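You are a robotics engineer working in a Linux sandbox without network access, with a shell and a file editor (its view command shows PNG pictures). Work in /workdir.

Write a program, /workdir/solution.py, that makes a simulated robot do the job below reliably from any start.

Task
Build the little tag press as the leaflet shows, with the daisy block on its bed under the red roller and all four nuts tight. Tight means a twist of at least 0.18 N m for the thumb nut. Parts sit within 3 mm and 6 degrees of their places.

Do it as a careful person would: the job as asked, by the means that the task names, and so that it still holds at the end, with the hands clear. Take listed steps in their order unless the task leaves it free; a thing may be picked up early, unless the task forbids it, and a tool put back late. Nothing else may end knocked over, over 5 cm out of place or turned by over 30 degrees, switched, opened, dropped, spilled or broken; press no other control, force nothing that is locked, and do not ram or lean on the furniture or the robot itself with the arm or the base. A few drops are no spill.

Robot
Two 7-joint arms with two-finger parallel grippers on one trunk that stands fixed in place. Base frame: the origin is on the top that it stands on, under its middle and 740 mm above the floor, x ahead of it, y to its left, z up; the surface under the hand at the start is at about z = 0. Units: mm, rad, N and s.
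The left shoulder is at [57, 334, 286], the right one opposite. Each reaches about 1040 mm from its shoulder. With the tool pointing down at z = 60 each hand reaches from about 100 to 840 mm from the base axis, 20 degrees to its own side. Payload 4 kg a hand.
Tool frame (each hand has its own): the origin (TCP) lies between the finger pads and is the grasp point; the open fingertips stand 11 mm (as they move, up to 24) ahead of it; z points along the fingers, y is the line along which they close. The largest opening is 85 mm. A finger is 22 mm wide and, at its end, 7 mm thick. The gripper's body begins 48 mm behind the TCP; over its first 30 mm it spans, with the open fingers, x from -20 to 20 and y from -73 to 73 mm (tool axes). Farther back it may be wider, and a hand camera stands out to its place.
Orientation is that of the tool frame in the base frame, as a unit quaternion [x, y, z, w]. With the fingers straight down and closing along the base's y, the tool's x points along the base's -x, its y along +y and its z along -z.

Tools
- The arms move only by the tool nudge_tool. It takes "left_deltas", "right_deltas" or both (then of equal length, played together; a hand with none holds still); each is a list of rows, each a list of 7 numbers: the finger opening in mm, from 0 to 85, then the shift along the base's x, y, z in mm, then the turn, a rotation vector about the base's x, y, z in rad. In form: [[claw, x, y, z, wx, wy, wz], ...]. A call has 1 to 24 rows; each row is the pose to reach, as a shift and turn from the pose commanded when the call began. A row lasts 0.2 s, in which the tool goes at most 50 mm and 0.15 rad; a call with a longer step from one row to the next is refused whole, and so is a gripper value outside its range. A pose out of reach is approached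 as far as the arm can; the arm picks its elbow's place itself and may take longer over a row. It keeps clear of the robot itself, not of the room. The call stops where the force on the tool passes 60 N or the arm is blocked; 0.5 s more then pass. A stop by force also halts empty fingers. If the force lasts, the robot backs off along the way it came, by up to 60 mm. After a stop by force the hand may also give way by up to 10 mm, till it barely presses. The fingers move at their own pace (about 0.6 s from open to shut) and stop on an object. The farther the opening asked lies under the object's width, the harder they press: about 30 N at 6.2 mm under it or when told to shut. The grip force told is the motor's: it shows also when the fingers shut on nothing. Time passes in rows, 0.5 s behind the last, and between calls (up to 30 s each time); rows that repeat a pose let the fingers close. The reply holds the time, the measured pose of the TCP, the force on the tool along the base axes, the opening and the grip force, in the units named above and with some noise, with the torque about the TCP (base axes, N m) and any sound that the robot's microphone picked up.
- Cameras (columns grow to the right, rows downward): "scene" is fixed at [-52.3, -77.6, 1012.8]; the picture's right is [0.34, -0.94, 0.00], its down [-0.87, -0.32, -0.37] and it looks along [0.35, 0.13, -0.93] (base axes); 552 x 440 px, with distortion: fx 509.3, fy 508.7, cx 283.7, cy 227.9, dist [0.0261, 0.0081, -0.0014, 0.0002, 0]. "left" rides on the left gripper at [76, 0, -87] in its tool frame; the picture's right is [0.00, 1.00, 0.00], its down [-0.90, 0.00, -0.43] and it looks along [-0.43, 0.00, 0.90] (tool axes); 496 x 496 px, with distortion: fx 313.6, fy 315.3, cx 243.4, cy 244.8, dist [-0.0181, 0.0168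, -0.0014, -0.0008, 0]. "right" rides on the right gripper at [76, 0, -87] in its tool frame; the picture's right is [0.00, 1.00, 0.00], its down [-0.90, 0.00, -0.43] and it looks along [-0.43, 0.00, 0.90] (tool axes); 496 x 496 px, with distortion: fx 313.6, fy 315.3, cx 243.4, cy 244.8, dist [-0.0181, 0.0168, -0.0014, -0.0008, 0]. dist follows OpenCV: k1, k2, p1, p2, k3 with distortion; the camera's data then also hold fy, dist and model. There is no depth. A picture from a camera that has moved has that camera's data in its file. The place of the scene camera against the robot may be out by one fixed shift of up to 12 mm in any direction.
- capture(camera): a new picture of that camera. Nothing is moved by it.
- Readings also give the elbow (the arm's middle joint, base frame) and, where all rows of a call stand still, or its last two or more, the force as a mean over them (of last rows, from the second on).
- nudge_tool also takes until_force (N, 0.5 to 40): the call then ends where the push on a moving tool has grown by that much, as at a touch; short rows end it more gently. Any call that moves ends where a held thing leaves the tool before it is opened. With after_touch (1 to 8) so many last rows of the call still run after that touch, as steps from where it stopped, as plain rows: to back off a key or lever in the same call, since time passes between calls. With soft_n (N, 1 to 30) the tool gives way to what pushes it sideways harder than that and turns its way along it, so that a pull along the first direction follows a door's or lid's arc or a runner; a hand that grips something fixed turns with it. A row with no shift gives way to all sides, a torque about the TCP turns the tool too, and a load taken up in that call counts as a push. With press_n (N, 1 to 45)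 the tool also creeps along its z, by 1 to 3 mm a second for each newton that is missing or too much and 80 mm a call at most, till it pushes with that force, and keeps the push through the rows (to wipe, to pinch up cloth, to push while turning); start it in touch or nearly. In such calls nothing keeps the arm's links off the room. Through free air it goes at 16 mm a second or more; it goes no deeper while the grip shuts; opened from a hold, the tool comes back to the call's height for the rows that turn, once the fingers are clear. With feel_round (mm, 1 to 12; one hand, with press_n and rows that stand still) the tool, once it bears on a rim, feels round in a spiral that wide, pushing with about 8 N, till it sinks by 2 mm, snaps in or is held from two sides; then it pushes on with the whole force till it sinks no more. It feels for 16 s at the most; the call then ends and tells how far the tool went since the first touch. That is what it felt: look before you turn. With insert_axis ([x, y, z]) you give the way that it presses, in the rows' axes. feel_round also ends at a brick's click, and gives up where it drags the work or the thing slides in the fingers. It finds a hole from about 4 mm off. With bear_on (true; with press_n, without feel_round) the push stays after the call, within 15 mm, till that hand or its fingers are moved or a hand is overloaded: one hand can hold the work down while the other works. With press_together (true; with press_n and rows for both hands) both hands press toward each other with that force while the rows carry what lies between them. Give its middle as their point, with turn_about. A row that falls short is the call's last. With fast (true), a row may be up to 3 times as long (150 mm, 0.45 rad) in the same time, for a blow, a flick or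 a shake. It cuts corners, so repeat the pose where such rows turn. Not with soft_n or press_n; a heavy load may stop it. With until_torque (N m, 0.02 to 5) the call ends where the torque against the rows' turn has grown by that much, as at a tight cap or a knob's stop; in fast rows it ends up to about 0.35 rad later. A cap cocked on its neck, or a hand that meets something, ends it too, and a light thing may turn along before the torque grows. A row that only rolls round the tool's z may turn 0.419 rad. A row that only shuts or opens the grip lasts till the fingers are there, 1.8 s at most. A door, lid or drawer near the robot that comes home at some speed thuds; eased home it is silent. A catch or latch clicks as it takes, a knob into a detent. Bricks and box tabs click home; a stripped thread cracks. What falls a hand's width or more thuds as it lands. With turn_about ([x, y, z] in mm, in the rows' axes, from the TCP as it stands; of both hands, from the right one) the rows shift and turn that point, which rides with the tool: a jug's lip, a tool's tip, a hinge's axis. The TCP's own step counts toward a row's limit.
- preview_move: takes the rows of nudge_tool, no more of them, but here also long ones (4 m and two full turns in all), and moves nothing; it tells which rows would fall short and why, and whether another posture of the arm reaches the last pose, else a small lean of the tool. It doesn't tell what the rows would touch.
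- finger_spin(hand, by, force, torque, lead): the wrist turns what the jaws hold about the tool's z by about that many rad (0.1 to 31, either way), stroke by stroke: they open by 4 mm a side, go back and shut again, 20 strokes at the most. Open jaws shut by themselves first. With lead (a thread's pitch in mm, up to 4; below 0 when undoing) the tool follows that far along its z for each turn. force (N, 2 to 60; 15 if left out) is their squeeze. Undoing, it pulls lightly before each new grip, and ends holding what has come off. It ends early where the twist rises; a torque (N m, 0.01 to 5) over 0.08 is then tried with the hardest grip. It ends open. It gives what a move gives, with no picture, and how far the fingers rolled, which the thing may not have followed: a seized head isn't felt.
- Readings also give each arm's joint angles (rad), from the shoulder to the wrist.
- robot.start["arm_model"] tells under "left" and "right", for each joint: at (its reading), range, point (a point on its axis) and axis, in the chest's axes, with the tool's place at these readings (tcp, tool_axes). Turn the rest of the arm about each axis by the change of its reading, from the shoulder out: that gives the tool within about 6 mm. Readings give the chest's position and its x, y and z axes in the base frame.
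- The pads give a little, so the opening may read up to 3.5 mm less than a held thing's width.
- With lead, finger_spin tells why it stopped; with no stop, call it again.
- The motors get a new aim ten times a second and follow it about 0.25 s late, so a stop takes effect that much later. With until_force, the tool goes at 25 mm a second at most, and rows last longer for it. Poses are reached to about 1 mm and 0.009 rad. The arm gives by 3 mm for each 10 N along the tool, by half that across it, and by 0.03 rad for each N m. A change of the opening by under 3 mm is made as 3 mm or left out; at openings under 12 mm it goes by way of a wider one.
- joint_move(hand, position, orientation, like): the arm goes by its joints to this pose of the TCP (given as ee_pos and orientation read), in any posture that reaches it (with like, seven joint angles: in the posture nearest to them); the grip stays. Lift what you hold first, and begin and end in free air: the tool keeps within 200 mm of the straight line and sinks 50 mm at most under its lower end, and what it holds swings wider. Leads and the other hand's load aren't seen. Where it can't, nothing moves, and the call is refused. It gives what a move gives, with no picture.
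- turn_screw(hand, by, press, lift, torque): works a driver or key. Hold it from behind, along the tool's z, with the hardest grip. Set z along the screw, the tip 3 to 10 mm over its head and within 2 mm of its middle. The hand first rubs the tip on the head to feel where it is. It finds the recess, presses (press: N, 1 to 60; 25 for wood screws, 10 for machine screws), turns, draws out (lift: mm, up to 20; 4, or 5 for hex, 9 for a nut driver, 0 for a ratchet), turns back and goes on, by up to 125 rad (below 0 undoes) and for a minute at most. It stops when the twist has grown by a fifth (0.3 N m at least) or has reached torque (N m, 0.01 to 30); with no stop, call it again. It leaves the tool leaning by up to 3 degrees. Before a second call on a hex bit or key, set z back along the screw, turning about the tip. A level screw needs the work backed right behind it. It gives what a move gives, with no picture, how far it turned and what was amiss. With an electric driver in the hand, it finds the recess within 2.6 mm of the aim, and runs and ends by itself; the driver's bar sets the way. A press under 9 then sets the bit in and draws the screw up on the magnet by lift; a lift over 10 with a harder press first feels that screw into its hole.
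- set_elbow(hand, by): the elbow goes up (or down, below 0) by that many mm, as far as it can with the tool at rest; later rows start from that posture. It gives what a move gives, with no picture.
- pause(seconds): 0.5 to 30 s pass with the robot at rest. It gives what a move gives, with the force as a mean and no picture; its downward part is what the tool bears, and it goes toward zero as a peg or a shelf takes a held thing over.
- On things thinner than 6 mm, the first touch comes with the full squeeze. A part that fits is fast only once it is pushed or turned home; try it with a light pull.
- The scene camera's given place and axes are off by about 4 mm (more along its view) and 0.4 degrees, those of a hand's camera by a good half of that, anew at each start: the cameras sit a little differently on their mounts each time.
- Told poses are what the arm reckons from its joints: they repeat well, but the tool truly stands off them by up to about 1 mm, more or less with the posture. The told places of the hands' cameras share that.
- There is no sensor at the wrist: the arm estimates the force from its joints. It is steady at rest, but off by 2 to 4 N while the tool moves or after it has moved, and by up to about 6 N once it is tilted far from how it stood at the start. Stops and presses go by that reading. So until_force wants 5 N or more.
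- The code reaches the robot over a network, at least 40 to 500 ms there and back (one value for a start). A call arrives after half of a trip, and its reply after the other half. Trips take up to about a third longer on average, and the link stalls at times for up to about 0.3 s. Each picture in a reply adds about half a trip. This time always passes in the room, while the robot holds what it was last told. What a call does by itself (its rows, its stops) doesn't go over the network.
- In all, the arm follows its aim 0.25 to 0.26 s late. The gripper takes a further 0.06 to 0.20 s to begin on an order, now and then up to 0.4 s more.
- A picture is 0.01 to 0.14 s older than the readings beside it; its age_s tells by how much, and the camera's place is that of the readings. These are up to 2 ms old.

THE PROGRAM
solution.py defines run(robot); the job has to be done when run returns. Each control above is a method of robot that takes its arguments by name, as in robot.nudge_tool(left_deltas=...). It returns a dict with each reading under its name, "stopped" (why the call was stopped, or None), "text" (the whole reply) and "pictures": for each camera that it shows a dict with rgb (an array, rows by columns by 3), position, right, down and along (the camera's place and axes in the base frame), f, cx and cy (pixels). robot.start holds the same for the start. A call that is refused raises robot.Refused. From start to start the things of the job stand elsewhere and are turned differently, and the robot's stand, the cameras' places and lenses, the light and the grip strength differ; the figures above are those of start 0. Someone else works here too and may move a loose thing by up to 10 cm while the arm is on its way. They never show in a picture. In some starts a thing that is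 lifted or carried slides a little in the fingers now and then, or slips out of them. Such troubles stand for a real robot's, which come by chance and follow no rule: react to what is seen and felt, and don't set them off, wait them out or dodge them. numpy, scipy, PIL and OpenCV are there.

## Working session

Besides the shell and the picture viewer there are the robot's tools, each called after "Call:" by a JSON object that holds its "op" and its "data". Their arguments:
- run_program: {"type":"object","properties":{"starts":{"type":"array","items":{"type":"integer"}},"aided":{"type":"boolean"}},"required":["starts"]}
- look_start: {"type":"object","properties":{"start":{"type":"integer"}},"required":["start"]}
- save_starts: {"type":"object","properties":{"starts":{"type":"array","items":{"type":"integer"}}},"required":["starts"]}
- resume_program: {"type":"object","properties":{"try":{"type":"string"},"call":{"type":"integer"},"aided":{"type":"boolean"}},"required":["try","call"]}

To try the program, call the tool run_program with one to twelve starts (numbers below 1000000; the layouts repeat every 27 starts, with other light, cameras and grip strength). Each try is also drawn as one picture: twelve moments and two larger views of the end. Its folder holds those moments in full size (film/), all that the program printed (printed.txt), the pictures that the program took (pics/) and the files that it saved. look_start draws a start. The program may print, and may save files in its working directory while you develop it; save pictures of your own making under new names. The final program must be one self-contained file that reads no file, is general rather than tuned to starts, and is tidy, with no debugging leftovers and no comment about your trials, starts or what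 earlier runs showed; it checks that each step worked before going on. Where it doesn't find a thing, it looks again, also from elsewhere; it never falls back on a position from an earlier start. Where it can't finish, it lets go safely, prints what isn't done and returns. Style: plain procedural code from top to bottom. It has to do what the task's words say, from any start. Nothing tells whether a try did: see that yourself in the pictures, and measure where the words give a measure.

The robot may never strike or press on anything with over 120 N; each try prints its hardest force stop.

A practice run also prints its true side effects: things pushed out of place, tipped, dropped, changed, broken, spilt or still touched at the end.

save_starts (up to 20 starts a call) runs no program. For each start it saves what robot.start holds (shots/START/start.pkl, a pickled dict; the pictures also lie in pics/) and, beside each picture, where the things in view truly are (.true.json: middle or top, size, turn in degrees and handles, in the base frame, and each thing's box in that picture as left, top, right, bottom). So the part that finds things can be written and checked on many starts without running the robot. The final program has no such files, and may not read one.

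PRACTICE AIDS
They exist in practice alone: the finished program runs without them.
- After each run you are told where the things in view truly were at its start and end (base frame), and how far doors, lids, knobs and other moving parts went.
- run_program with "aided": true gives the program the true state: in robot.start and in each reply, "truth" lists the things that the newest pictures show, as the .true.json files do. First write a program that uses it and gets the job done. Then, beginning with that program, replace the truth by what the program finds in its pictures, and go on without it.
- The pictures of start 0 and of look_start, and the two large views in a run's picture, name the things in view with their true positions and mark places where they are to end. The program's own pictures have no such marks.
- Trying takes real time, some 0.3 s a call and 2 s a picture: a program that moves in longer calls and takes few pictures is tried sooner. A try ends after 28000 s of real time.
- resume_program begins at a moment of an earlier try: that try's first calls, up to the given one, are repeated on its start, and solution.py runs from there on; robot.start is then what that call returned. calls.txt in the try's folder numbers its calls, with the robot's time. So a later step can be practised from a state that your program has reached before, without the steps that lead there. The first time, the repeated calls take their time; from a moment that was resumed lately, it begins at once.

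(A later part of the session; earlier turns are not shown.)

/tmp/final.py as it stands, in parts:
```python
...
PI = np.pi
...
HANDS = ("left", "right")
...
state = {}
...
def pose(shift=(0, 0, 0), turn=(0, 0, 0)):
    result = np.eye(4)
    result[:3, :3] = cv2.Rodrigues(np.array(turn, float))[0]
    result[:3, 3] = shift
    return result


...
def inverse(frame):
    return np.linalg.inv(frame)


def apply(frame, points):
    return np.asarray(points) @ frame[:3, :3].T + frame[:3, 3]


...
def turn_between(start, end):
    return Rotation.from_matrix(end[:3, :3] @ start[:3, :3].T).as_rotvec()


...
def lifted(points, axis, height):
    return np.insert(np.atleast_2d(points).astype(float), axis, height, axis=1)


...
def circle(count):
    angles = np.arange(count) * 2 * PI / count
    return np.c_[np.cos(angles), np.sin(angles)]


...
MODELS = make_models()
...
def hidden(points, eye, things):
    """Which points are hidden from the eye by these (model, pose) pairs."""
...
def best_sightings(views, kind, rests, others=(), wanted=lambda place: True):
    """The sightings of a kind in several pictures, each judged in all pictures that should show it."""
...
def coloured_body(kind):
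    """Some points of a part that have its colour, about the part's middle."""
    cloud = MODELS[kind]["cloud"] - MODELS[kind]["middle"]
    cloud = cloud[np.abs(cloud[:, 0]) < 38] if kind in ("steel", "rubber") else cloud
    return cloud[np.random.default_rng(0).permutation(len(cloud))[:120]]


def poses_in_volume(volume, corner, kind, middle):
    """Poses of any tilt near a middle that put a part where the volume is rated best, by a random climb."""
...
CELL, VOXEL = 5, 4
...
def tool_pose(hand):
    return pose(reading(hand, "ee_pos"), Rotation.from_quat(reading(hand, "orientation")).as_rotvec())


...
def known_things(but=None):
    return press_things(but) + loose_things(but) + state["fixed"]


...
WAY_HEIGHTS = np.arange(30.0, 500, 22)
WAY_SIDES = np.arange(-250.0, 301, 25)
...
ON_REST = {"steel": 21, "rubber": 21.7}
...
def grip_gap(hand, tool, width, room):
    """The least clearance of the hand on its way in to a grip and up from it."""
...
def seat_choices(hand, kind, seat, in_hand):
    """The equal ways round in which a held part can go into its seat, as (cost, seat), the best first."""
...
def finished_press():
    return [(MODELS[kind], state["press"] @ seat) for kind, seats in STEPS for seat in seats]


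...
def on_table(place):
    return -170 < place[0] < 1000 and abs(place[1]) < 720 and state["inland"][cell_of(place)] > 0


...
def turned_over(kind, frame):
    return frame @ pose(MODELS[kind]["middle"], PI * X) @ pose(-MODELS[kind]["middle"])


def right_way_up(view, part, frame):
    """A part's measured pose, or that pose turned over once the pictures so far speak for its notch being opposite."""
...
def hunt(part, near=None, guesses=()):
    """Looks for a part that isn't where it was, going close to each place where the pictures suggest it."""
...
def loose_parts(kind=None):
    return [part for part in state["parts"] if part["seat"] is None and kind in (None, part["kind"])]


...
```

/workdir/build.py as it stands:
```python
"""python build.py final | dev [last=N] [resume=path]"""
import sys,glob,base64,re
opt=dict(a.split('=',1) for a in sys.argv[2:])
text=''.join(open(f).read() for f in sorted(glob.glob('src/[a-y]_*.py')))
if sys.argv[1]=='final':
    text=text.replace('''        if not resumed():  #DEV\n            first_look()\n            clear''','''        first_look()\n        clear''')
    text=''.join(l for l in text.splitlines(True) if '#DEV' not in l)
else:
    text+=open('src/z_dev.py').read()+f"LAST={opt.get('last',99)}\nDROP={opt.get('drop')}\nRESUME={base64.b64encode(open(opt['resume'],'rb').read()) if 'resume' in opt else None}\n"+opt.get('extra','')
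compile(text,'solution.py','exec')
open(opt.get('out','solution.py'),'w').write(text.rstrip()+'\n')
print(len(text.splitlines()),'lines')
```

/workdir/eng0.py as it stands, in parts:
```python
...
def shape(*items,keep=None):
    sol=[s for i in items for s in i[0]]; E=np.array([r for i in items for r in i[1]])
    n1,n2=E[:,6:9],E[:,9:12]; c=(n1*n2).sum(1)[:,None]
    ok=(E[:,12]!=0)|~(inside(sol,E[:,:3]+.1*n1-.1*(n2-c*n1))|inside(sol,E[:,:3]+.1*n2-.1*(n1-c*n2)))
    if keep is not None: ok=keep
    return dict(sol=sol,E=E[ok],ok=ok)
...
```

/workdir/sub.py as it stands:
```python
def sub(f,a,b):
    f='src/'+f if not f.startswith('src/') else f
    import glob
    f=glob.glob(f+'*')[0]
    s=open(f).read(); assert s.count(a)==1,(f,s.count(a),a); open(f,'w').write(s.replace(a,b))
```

```bash
cd /workdir; export OMP_NUM_THREADS=1 OPENBLAS_NUM_THREADS=1; cat > /tmp/e3.py <<'EOF'
from sub import sub
sub('h_','''"failed": [], "doubt": -20}''','''"failed": [], "doubt": -TRUST}''')
sub('h_','''ALOFT = 410
''','''ALOFT = 410
TRUST = 8
''')
sub('h_','''    """A part's measured pose, or that pose turned over once the pictures so far speak for its notch being opposite."""''','''    """A part's measured pose, turned over if the pictures have come to speak for its notch being at the other end.

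    Its doubt sums up how many more edges are for that than against it. Earlier pictures weigh TRUST at the most.
    """''')
sub('h_','''frames[int(part["doubt"] > 0)], -abs(part["doubt"])''','''frames[int(part["doubt"] > 0)], -min(abs(part["doubt"]), TRUST)''')
sub('h_','''                if part["pose"] is not None:
                    return''','''                if part["pose"] is not None:
                    for view in close:
                        part["pose"] = right_way_up(view, part, part["pose"])
                    return''')
# long lines
sub('d_','''    return shown.mean() > 0.7 and (shown & ~hidden(points, view["camera"][:3, 3], [*view["blockers"], *others])).mean() > 0.7''',
'''    if shown.mean() <= 0.7:
        return False
    return (shown & ~hidden(points, view["camera"][:3, 3], [*view["blockers"], *others])).mean() > 0.7''')
sub('d_','''    turns, middles = Rotation.random(3000, random).as_matrix(), middle + random.normal(0, shape["radius"] / 6, (3000, 3))
''','''    turns = Rotation.random(3000, random).as_matrix()
    middles = middle + random.normal(0, shape["radius"] / 6, (3000, 3))
''')
sub('d_','''    return [pose(middles[k], Rotation.from_matrix(turns[k]).as_rotvec()) @ pose(turn=(flip, 0, 0)) @ pose(-shape["middle"])
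            for k in chosen for flip in (0, PI)]''','''    return [pose(middles[k], Rotation.from_matrix(turns[k]).as_rotvec()) @ pose(-shape["middle"]) for k in chosen]''')
sub('h_','''    guesses += [turned_over(kind, frame) for frame in guesses]
''','')
sub('h_','''        guesses += poses_in_volume(volume, corner, kind, clump)
''','''        guesses += poses_in_volume(volume, corner, kind, clump)
    guesses += [turned_over(kind, frame) for frame in guesses]
''')
sub('d_','''    return volume, corner, sorted(corner + VOXEL * peaks, key=lambda peak: -density[tuple((peak - corner).astype(int) // VOXEL)])''',
'''    return volume, corner, list(corner + VOXEL * peaks[np.argsort(-density[tuple(peaks.T)])])''')
sub('d_','''    points = apply(frame, coloured_body(kind) + MODELS[kind]["middle"])
''','''    points, spread = apply(frame, coloured_body(kind) + MODELS[kind]["middle"]), (1, 1, 1, 0.004, 0.004, 0.01)
''')
sub('d_','''frame)], (1, 1, 1, 0.004, 0.004, 0.01), None, others''','''frame)], spread, None, others''')
sub('e_','''    return [[float(claw), *(goal[:3, 3] - start[:3, 3]).tolist(), *turn_between(start, goal).tolist()] for goal in poses]''',
'''    return [[float(claw), *(goal - start)[:3, 3].tolist(), *turn_between(start, goal).tolist()] for goal in poses]''')
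sub('e_','''/ turn, 1e-6) for a, b in zip(poses, poses[1:])]''','''/ turn, 1e-6)
             for a, b in zip(poses, poses[1:])]''')
sub('f_','''    corners = slopes[..., [0, 2]] @ middles[:, [0, 2]].T - np.abs(slopes[..., 1:2]) * middles[:, 1] - np.abs(slopes) @ halves.T
    return tools[..., 2, 3] + corners.min(-1)''','''    centres = slopes[..., [0, 2]] @ middles[:, [0, 2]].T - np.abs(slopes[..., 1:2]) * middles[:, 1]
    return tools[..., 2, 3] + (centres - np.abs(slopes) @ halves.T).min(-1)''')
sub('f_','''    parts = np.linspace(0, 1, 3 + int(max(length / 25, abs(turn) / 0.18, (tilts[0].inv() * tilts[1]).magnitude() / 0.08)))
''','''    tipping = (tilts[0].inv() * tilts[1]).magnitude()
    parts = np.linspace(0, 1, 3 + int(max(length / 25, abs(turn) / 0.18, tipping / 0.08)))
''')
sub('f_','''    first, last = (np.ravel_multi_index((step, np.abs(WAY_HEIGHTS - end[2, 3]).argmin(), np.abs(WAY_SIDES).argmin()), shape)
''','''    straight = np.abs(WAY_SIDES).argmin()
    first, last = (np.ravel_multi_index((step, np.abs(WAY_HEIGHTS - end[2, 3]).argmin(), straight), shape)
''')
sub('g_','''tool poses in its frame, widths, costs, and letting-go heights (-1: no seat grip)."""''','''tool poses in its frame, widths, costs, letting-go heights (-1: no seat grip)."""''')
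sub('g_','''for hand in HANDS} for more in (in_the_way, finished_press())]''','''for hand in HANDS}
             for more in (in_the_way, finished_press())]''')
sub('g_','''    shifts = [shift for length in (35, 70) for shift in length * lifted(circle(16), 2, 0) if on_table(middle + 2 * shift)]''',
'''    spokes = lifted(circle(16), 2, 0)
    shifts = [shift for length in (35, 70) for shift in length * spokes if on_table(middle + 2 * shift)]''')
sub('h_','''    found = best_sightings([{**view, "any colour": True} for view in views], kind, rests, known_things(), before_leaflet)
''','''    views = [{**view, "any colour": True} for view in views]
    found = best_sightings(views, kind, rests, known_things(), before_leaflet)
''')
sub('h_','''    return [(shape, frame) for shape, frame in known_things()
            if shape is not MODELS["easels"] and np.linalg.norm(apply(frame, shape["cloud"]) - point, axis=1).min() < reach]''',
'''    return [(shape, frame) for shape, frame in known_things() if shape is not MODELS["easels"]
            and np.linalg.norm(apply(frame, shape["cloud"]) - point, axis=1).min() < reach]''')
sub('i_','''        clear = (places[k] for k in np.argsort(costs) if np.isfinite(costs[k]) and grip_gap(hand, tools[k], width, room) > 3)''',
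'''        clear = (places[k] for k in np.argsort(costs)
                 if np.isfinite(costs[k]) and grip_gap(hand, tools[k], width, room) > 3)''')
sub('i_','''        rollers = [part["pose"][:3, 3] for part in loose_parts() if part["kind"] in ON_REST and part["pose"] is not None]
        hunt(loose_parts(kind)[0], rollers[0] if rollers and kind in ON_REST else None)''','''        rollers = [part["pose"] for part in loose_parts() if part["kind"] in ON_REST and part["pose"] is not None]
        hunt(loose_parts(kind)[0], rollers[0][:3, 3] if rollers and kind in ON_REST else None)''')
sub('i_','''        choices = [(cost + 5 * (hand != state["hand"]) + np.linalg.norm(turn_between(tool_pose(hand), state["press"] @ turned @ grip)),
                    hand, turned) for hand in HANDS for cost, turned in seat_choices(hand, "nut", seat, inverse(grip))]
''','''        choices = []
        for hand in HANDS:
            for cost, turned in seat_choices(hand, "nut", seat, inverse(grip)):
                roll = np.linalg.norm(turn_between(tool_pose(hand), state["press"] @ turned @ grip))
                choices.append((cost + roll + 5 * (hand != state["hand"]), hand, turned))
''')
EOF
PYTHONPATH=. python /tmp/e3.py; python build.py final out=/tmp/final.py; awk 'length>120' /tmp/final.py; sed -n '/^def identify/,/^def widening/p' src/h_search.py | grep -v DEV
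```

```text
2234 lines
def identify(views, kind, place, guesses):
    """The pose of a part that these close pictures show near a place, lying in any way, or None."""
    others, middle = things_near(place, 170), MODELS[kind]["middle"]
    rests = likely_poses(kind, place)
    resting = best_sightings(views, kind, rests, scenery(), lambda spot: np.linalg.norm(spot - place) < 80)
    guesses = [*guesses, *(frame for _, frame in resting[:3])]
    volume, corner, clumps = coloured_places(views, kind, place, 112, others)
    for clump in sorted(clumps[:4], key=lambda clump: np.linalg.norm(clump - place))[:2]:
        guesses += poses_in_volume(volume, corner, kind, clump)
    guesses += [turned_over(kind, frame) for frame in guesses]
    twins = [apply(frame, middle) for shape, frame in others if shape is MODELS[kind]]
    frames = [brought_to_rest(kind, fit_freely(views, kind, frame, others)) for frame in guesses]
    rated = [(*evidence(views, kind, frame, others), frame) for frame in frames
             if all(np.linalg.norm(apply(frame, middle) - twin) > 12 for twin in twins)]
    rated.sort(key=lambda entry: -entry[0])
    return next((frame for _, certainty, frame in rated if certainty > 0.55), None)


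def widening_search(near, views):
```

```bash
cd /workdir && ls && ls runs | tail -20 && wc -l src/*.py
```

```text
Run 017 (aided log; 2,5,7,8,10,11,13,14,16,17,21,26): 10/12; 16 = bed misfit 3 mm along X (rim spacing local minimum) + regrip on lips; 21 = robot's own body check (10 mm round OPEN gripper vs arm bases) + no retry in clear_round_press.
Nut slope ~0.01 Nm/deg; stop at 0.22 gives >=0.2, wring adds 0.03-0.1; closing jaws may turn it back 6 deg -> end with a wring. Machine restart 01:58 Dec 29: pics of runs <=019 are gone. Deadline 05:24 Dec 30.
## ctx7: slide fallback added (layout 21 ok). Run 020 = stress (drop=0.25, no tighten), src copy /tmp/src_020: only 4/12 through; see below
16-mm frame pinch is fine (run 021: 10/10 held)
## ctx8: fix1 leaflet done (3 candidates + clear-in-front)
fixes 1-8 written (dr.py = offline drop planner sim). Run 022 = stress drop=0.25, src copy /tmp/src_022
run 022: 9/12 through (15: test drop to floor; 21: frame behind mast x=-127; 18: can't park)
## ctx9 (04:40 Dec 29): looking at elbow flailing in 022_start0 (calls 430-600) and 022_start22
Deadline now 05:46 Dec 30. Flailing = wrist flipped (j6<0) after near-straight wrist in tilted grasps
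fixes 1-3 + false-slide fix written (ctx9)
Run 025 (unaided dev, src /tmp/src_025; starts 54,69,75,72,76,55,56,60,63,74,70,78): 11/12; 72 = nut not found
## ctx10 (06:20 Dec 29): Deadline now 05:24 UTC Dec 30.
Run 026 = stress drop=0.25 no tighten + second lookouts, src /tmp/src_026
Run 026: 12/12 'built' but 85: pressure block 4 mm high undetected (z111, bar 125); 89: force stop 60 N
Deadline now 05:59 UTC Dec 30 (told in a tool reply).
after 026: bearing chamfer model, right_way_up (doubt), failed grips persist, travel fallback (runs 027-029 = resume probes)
an.sh
build.py
col.pkl
col.py
d10.py
d11.py
d12.py
d13.py
d14.py
d15.py
d16.py
d2.py
d3.py
d4.py
d5.py
d6.py
d7.py
d8.py
d9.py
dims.py
dr.py
ds.py
eng0.py
ex1.py
ex2.py
ex3.py
ex4.py
fl.py
gm.py
gs.py
kit.py
kl.py
l9.py
lf.py
lg.py
lib0.py
lint.py
log.txt
meas.py
ov.py
pics
pl.py
plotlay.py
probe.py
runs
rv.py
shots
solution.py
src
st.py
start0
sub.py
sv.py
sv2.py
t1.py
t2.py
t21.py
t3.py
v
vis0.py
x1.txt
025_start72
025_start74
025_start75
025_start76
025_start78
026_start102
026_start103
026_start81
026_start84
026_start85
026_start86
026_start88
026_start89
026_start91
026_start92
026_start96
026_start99
027_start89
028_start89
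029_start89
    85 src/a_head.py
   145 src/b_shapes.py
   237 src/c_camera.py
   287 src/d_find.py
   140 src/e_arm.py
   205 src/f_room.py
   318 src/g_grips.py
   350 src/h_search.py
   515 src/i_work.py
    83 src/z_dev.py
  2365 total
```

```bash
cd /workdir && cat src/a_head.py src/b_shapes.py src/z_dev.py build.py
```

```text
"""Builds the tag press step by step, as its leaflet shows.

Every part is a small solid model. The hand cameras find the parts by colour and then measure them by
fitting the models' edges to the picture: on the table, in the fingers and on the press.
Poses are 4 x 4 matrices in the base frame, in mm and rad.
"""
import contextlib
import functools
import heapq
import itertools

import cv2
import numpy as np
from scipy.ndimage import gaussian_filter, map_coordinates, maximum_filter
from scipy.sparse import csr_matrix
from scipy.sparse.csgraph import dijkstra
from scipy.spatial import cKDTree
from scipy.spatial.transform import Rotation

PI = np.pi
BOTH = (-1, 1)
HANDS = ("left", "right")
UP = np.array([0.0, 0.0, 1.0])

state = {}


class Unfinished(Exception):
    """The job can't go on."""


class Slipped(Exception):
    """The fingers have lost their load."""


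# ---------------------------------------------------------------- poses

def pose(shift=(0, 0, 0), turn=(0, 0, 0)):
    result = np.eye(4)
    result[:3, :3] = cv2.Rodrigues(np.array(turn, float))[0]
    result[:3, 3] = shift
    return result


def flat(x, y, yaw=0.0, z=0.0):
    return pose((x, y, z), (0, 0, yaw))


def inverse(frame):
    return np.linalg.inv(frame)


def apply(frame, points):
    return np.asarray(points) @ frame[:3, :3].T + frame[:3, 3]


def raised(frame, height):
    return pose((0, 0, height)) @ frame


def yaw_of(frame):
    return np.arctan2(frame[1, 0], frame[0, 0])


def turn_between(start, end):
    return Rotation.from_matrix(end[:3, :3] @ start[:3, :3].T).as_rotvec()


def distance(one, other):
    return np.linalg.norm(one[:3, 3] - other[:3, 3])


def unit(vectors):
    return vectors / (np.linalg.norm(vectors, axis=-1, keepdims=True) + 1e-12)


def wrap(angle):
    return (angle + PI) % (2 * PI) - PI


def pointing_down(x, y, z, yaw):
    """A tool pose with the fingers straight down; the camera looks toward the direction yaw."""
    return flat(x, y, yaw, z) @ pose(turn=(0, PI, 0))


# ---------------------------------------------------------------- solid models
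# A piece is (convex solids, edge samples). A solid is (planes, corners). An edge sample is a row of: point,
# tangent, the normals of the two faces that meet there, and a radius if it stands for the outline of a rod.

def lifted(points, axis, height):
    return np.insert(np.atleast_2d(points).astype(float), axis, height, axis=1)


def edge(start, end, normal, other_normal, gap, radius=0.0):
    start, end = np.ravel(start), np.ravel(end)
    count = max(1, round(np.linalg.norm(end - start) / gap))
    rest = [*unit(end - start), *normal, *other_normal, radius]
    return [[*(start + (k + 0.5) / count * (end - start)), *rest] for k in range(count)]


def prism(corners, axis, span, gap=2.0):
    corners = np.array(corners, float)
    sides = unit(np.roll(corners, -1, 0) - corners)[:, ::-1] * (1, -1)
    sides *= np.sign(((corners - corners.mean(0)) * sides).sum(1))[:, None]
    normals, cap = lifted(sides, axis, 0), np.eye(3)[axis]
    low, high = lifted(corners, axis, min(span)), lifted(corners, axis, max(span))
    planes = np.vstack([np.c_[normals, (sides * corners).sum(1)], [*cap, max(span)], [*-cap, -min(span)]])
    samples = []
    for k in range(len(corners)):
        samples += edge(high[k - 1], high[k], normals[k - 1], cap, gap)
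        samples += edge(low[k - 1], low[k], normals[k - 1], -cap, gap)
        samples += edge(low[k], high[k], normals[k], normals[k - 1], gap)
    return [(planes, np.vstack([low, high]))], samples


def box(xs, ys, zs, gap=2.0):
    return prism([(xs[0], ys[0]), (xs[1], ys[0]), (xs[1], ys[1]), (xs[0], ys[1])], 2, zs, gap)


def circle(count):
    angles = np.arange(count) * 2 * PI / count
    return np.c_[np.cos(angles), np.sin(angles)]


def ring(middle, radius, axis, height, facing=1, rim=False):
    """A circle on a face: the mouth of a hole, or the rim of a rod."""
    spokes = circle(max(12, round(3.5 * radius)))
    cap = np.eye(3)[axis] * facing
    rows = zip(lifted(middle + radius * spokes, axis, height), lifted(spokes[:, ::-1] * (-1, 1), axis, 0),
               lifted(spokes, axis, 0))
    return [], [[*point, *tangent, *(spoke if rim else cap), *cap, 0] for point, tangent, spoke in rows]


def rod(middle, radius, axis, span, gap=2.0, rims=True):
    solids, _ = prism(middle + radius * circle(12), axis, span, 1e3)
    low, high = sorted(span)
    samples = []
    for side, height in zip(BOTH, (low, high)):
        samples += edge(lifted(middle, axis, low), lifted(middle, axis, high), [0] * 3, [0] * 3, gap, side * radius)
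        samples += ring(middle, radius, axis, height, side, True)[1] if rims else []
    return solids, samples


def surface(solids, gap):
    """Points spread over the faces of these solids."""
    points = []
    for _, corners in solids:
        low, high = np.split(corners, 2)
        outline = np.vstack([np.linspace(start, end, int(np.linalg.norm(end - start) / gap) + 1, endpoint=False)
                             for start, end in zip(low, np.roll(low, -1, 0))])
        centre, rise = low.mean(0), high[0] - low[0]
        points += [outline + part * rise for part in np.linspace(0, 1, int(np.linalg.norm(rise) / gap) + 2)]
        for part in np.arange(1, 0, -gap / np.linalg.norm(outline - centre, axis=1).max())[1:]:
            points += [centre + part * (outline - centre), centre + part * (outline - centre) + rise]
    points = np.vstack(points)
    return points[np.unique(np.round(points / (0.7 * gap)), axis=0, return_index=True)[1]]


def model(pieces, gap=6.0):
    """Joins pieces, leaving out the edges that lie inside or flush with another piece."""
    solids = [solid for piece in pieces for solid in piece[0]]
    edges = np.array([row for piece in pieces for row in piece[1]])
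    points, first, second = edges[:, :3], edges[:, 6:9], edges[:, 9:12]
    cosine = (first * second).sum(1, keepdims=True)
    covered = np.zeros(len(edges), bool)
    for one, other in ((first, second), (second, first)):
        probes = points + 0.1 * one - 0.1 * (other - cosine * one)
        for planes, _ in solids:
            covered |= np.all(probes @ planes[:, :3].T < planes[:, 3] - 1e-6, axis=1) & (edges[:, 12] == 0)
    corners = np.vstack([corners for _, corners in solids])
    middle = (corners.min(0) + corners.max(0)) / 2
    return {"solids": solids, "edges": edges[~covered], "corners": corners, "middle": middle,
            "half": corners.max(0) - middle, "radius": np.linalg.norm(corners - middle, axis=1).max(),
            "cloud": surface(solids, gap)}


def guide_block(height, web, inner_face):
    """A block whose flanges slide over a side frame; web is what the axle's notch leaves between its cheeks."""
    pieces = [box((-5.5, 5.5), (-11, 11), web)]
    for a in BOTH:
        pieces.append(prism(np.multiply([*inner_face, (10.5, height), (10.5, 0)], (a, 1)), 1, (-11, 11)))
        pieces += [box((a * 10.5, a * 15), (b * 8.7, b * 11), (0, height)) for b in BOTH]
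    return model(pieces)


def make_models():
    """Each part has its origin under its middle as it stands upright; the rollers' origin is on their axis."""
    base = [box((-99.7, 99.7), (-69.7, 69.7), (0, 16), 4)]
    frame = [box((-5.6, 5.6), (-8, 8), (0, 15))]
    bar = [box((-37, 37), (-8, 8), (0, 10))]
    bed = [box((-80, 80), (-28, 28), (0, 10), 3)]
    rubber = [rod((0, 0), 16, 0, (-37.5, 37.5)), rod((0, 0), 5, 0, (-64, 64), 3, False)]
    for a in BOTH:
        base.append(box((a * 56.4, a * 67.7), (-30.6, 30.6), (16, 52), 3))
        for b in BOTH:
            base += [box((a * 56.4, a * 67.7), (b * 30.6, b * 34), (16, 58), 3),
                     rod((a * STUD[0], b * STUD[1]), 2.9, 2, (16, 136.5), 3, False),
                     ring((a * STUD[0], b * STUD[1]), 2, 2, STUD_TOP)]
        frame += [prism([(a * 37, 0), (a * 37, 100), (a * 12.8, 100), (a * 11.2, 97), (a * 11.2, 0)], 1, (-8, 8)),
                  prism([(a * 11.2, 0), (a * 11.2, 30), (a * 7.8, 30), (a * 5.6, 27.8), (a * 5.6, 0)], 1, (-8, 8)),
                  box((-19.5, 19.5), (a * 8, a * 14), (0, 3.5)), ring((a * STUD[0], 0), 3.65, 2, 100)]
        bar += [ring((a * STUD[0], 0), 3.8, 2, 10), ring((a * STUD[0], 0), 3.8, 2, 0, -1)]
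        bed += [box((a * 25.8, a * 28.5), (-22.4, 22.4), (10, 14)), box((-25.8, 25.8), (a * 19.9, a * 22.4), (10, 14))]
        rubber.append(rod((0, 0), 14, 0, (a * 64, a * 80)))
    petal = np.array([(4, 0), (7.4, 3.5), (11.8, 3.5), (15.4, 0), (11.8, -3.5), (7.4, -3.5)])
    petals = [prism(petal @ [[c, s], [-s, c]], 2, (15, 17.5), 4) for c, s in circle(6)]
    return {
        "base": model(base, 9), "frame": model(frame), "bar": model(bar), "bed": model(bed), "rubber": model(rubber),
        "steel": model([rod((0, 0), 14.7, 0, (-36.5, 36.5)), rod((0, 0), 7.5, 0, (-40, 40)),
                        rod((0, 0), 4.8, 0, (-58, 58), 1.5)]),
        "daisy": model([box((-25, 25), (-19, 19), (0, 15))] + petals),
        "bearing": guide_block(50.5, (0, 44.5), [(5.5, 0), (5.5, 49.3), (6.6, 50.5)]),
        "pressure": guide_block(18.7, (4, 18.7), [(5.5, 0), (5.5, 18.7)]),
        "nut": model([rod((0, 0), 12.85, 2, (5, 15)), rod((0, 0), 8, 2, (0, 5)),
                      ring((0, 0), 3.1, 2, 15), ring((0, 0), 3.1, 2, 0, -1)]),
        "rest": model([box((-35, 35), (-60, 60), (0, 8), 4)], 9),
        "leaflet": model([prism([(0, 2), (2.5, 0), (152.5, 261), (150, 263)], 1, (-210, 210), 8)], 16),
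        "easels": model([prism([(10, 0), (150, 245), (200, 0)], 1, (-210, 210), 1e3),
                         prism([(225, 0), (255, 275), (300, 275), (460, 0)], 1, (-340, 340), 1e3)], 25),
        "stand": model([rod((0, 0), 50, 2, (0, 90), 1e3), box((-110, 80), (-28, 28), (90, 115), 1e3),
                        prism([(-25, 115), (22, 115), (-160, 800), (-207, 800)], 1, (-22, 22), 1e3),
                        *(rod((60, a * 330), 49, 2, (0, 335), 1e3) for a in BOTH)], 16),
    }


STUD = (27.0, 50.0)
STUD_TOP = 138.0
MODELS = make_models()




import pickle, time, traceback, base64, zlib
LOG = open('log.txt', 'w')
DEV = {'calls': 0, 'truth': [], 'views': open('views.pkl', 'wb'), 'n': 0}
KIND = {'tag press base': 'base', 'side frame': 'frame', 'bearing block': 'bearing', 'pressure block': 'pressure', 'bridge bar': 'bar', 'steel roller': 'steel', 'rubber roller': 'rubber', 'press bed': 'bed', 'daisy relief block': 'daisy', 'thumb nut': 'nut'}
np.set_printoptions(suppress=True, linewidth=200)
def note(*a): print(f"{DEV['calls']:4d} {state['reply']['t']:6.0f}", *[np.round(x, 2) if isinstance(x, (float, np.floating, np.ndarray)) else x for x in a], file=LOG, flush=True)
def vec(m): return np.r_[m[:3, 3], np.degrees(Rotation.from_matrix(m[:3, :3]).as_rotvec())]
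def extras(r): return {k: (v[:75] if isinstance(v, str) and k == 'stopped' else v) for k, v in r.items() if not k.startswith(('left_', 'right_', 'chest', 'truth', 'text', 'pictures')) and k != 't' and 'allow a turn' not in k}
def keep(tag, view, things):
    pickle.dump(dict(tag=tag, call=view.get('call'), things=things, press=state.get('press'), load=state['load'], parts=[dict(p) for p in state['parts']]), DEV['views']); DEV['views'].flush()
_command, _look, _run = command, look, run
def command(name, **a):
    DEV['calls'] += 1
    try: r = _command(name, **a)
    except state['robot'].Refused as e: note('REFUSED', name, str(e)[:200]); raise
    except Slipped: note('   heard', state['reply'].get('heard')); raise
    if 'truth' in r and name == 'capture':
        for t in r['truth']:
            k = KIND.get(t['name'], t['name'])
            key = (k, tuple(t['centre']), t.get('yaw'))
            held = state['load'] and state['load'][0] == k and np.linalg.norm(np.subtract(t['centre'], load_pose()[:3, 3])) < 90
            if not held and not any(o[0] == k and np.abs(np.subtract(o[1], key[1])).max() < 1.5 for o in DEV['truth']):
                DEV['truth'].append(key); note('   TRUTH', *key, t.get('size'))
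    if r.get('heard'): note('   SOUND', r['heard'])
    return r
def look(hand):
    v = _look(hand); v['call'] = DEV['calls']
    pickle.dump(dict(tag='view', call=v['call'], view={k: x for k, x in v.items() if k not in ('image', 'rgb', 'blockers')}), DEV['views']); DEV['views'].flush()
    return v
def pack():
    s = {k: v for k, v in state.items() if k not in ('robot', 'reply', 'fixed', 'start', 'bare', 'fence', 'inland')}
    s['start'] = {k: state['start'][k] for k in ('arm_model', 'chest position')}
    s['fixed'] = [([k for k in MODELS if MODELS[k] is m][0], f) for m, f in state['fixed']]
    s['bare'] = np.uint8(np.minimum(state['bare'], 250)); s['fence'] = np.int16(state['fence']); s['inland'] = np.uint8(np.minimum(state['inland'], 250))
    return zlib.compress(pickle.dumps((s, DEV['calls'], DEV['n'])))
def resumed():
    if not RESUME: return False
    s, DEV['calls'], DEV['skip'] = pickle.loads(zlib.decompress(base64.b64decode(RESUME)))
    s['fixed'] = [(MODELS[k], f) for k, f in s['fixed']]; s['bare'] = np.float32(s['bare']); s['inland'] = np.float32(s['inland'])
    state.update(s); command('pause', seconds=0.5)
    return True
def checkpoint(kind, seat):
    DEV['n'] += 1
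    if DEV['n'] < DEV.get('skip', 0) or DEV['n'] > LAST: return True
    note('######## step', DEV['n'], kind, 'cpu', round(time.process_time()))
    open(f"state{DEV['n']}_{DEV['calls']}.bin", 'wb').write(pack())
    return False
def nut_yaw(hand):
    if 'truth' in state['start'] or 'truth' in state['robot'].start:
        r = command('capture', camera=hand); here = tool_pose(hand)[:2, 3]
        note('   nut yaw', [t['yaw'] for t in r['truth'] if t['name'] == 'thumb nut' and np.linalg.norm(np.subtract(t['centre'][:2], here)) < 10])
def test_drop(plan, seat):
    """practice only: lets the load fall near the press"""
    if not DROP or plan['relay'] is not None or DEV.get('dropped') == DEV['n']: return
    rng = DEV.setdefault('rng', np.random.default_rng(int(abs(state['robot'].start['right_ee_pos'][0] * 1000 + state['robot'].start['left_ee_pos'][1] * 10))))
    DEV['dropped'] = DEV['n']
    if rng.random() > DROP: return
    hand, kind = plan['hand'], plan['part']['kind']
    seat = seat_choices(hand, kind, seat, state['load'][1])[0][1]
    way = find_way(hand, tool_pose(hand), raised(tool_for(state['press'] @ seat), OVER_STUDS - seat[2, 3]), round(reading(hand, 'opening')), state['load'])
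    if not way: return
    near = [k for k, t in enumerate(way) if np.all(np.abs(apply(inverse(state['press']), (t @ state['load'][1])[:3, 3])[:2]) < (135, 105))]
    early = rng.random() < 0.6
    k = rng.integers(max(1, near[0])) if early else rng.choice(near); move(hand, way[1:k + 1] or way[:1])
    if early:
        tilted = tool_pose(hand) @ pose((0, 0, -12), np.r_[rng.uniform(-0.4, 0.4, 2), 0])
        if postures(hand, tilted)[2][0] > 0.1 and clearance(hand, tilted, postures(hand, tilted)[1][0], 85, obstacles(hand, known_things()), state['load']) > 12: move(hand, [tilted])
    note('TEST DROP', vec(inverse(state['press']) @ load_pose()))
    load, state['load'] = state['load'], None
    set_claw(hand, open_width(plan['width'])); state['load'] = load
    raise Slipped
def run(robot):
    try: _run(robot)
    except Exception: note(traceback.format_exc()); print(traceback.format_exc()[-400:])
    note('end')

def test_bed():
    if not DROP: return
    bed = next(part for part in state["parts"] if part["kind"] == "bed")
    centre_bed(); x = np.random.default_rng(DEV['calls']).choice([-14, -6, -2.5, 2.5, 6, 14]); note('TEST BED', x)
    draw_bed(bed, flat(x, 0, 0, 52))
"""python build.py final | dev [last=N] [resume=path]"""
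import sys,glob,base64,re
opt=dict(a.split('=',1) for a in sys.argv[2:])
text=''.join(open(f).read() for f in sorted(glob.glob('src/[a-y]_*.py')))
if sys.argv[1]=='final':
    text=text.replace('''        if not resumed():  #DEV\n            first_look()\n            clear''','''        first_look()\n        clear''')
    text=''.join(l for l in text.splitlines(True) if '#DEV' not in l)
else:
    text+=open('src/z_dev.py').read()+f"LAST={opt.get('last',99)}\nDROP={opt.get('drop')}\nRESUME={base64.b64encode(open(opt['resume'],'rb').read()) if 'resume' in opt else None}\n"+opt.get('extra','')
compile(text,'solution.py','exec')
open(opt.get('out','solution.py'),'w').write(text.rstrip()+'\n')
print(len(text.splitlines()),'lines')
```

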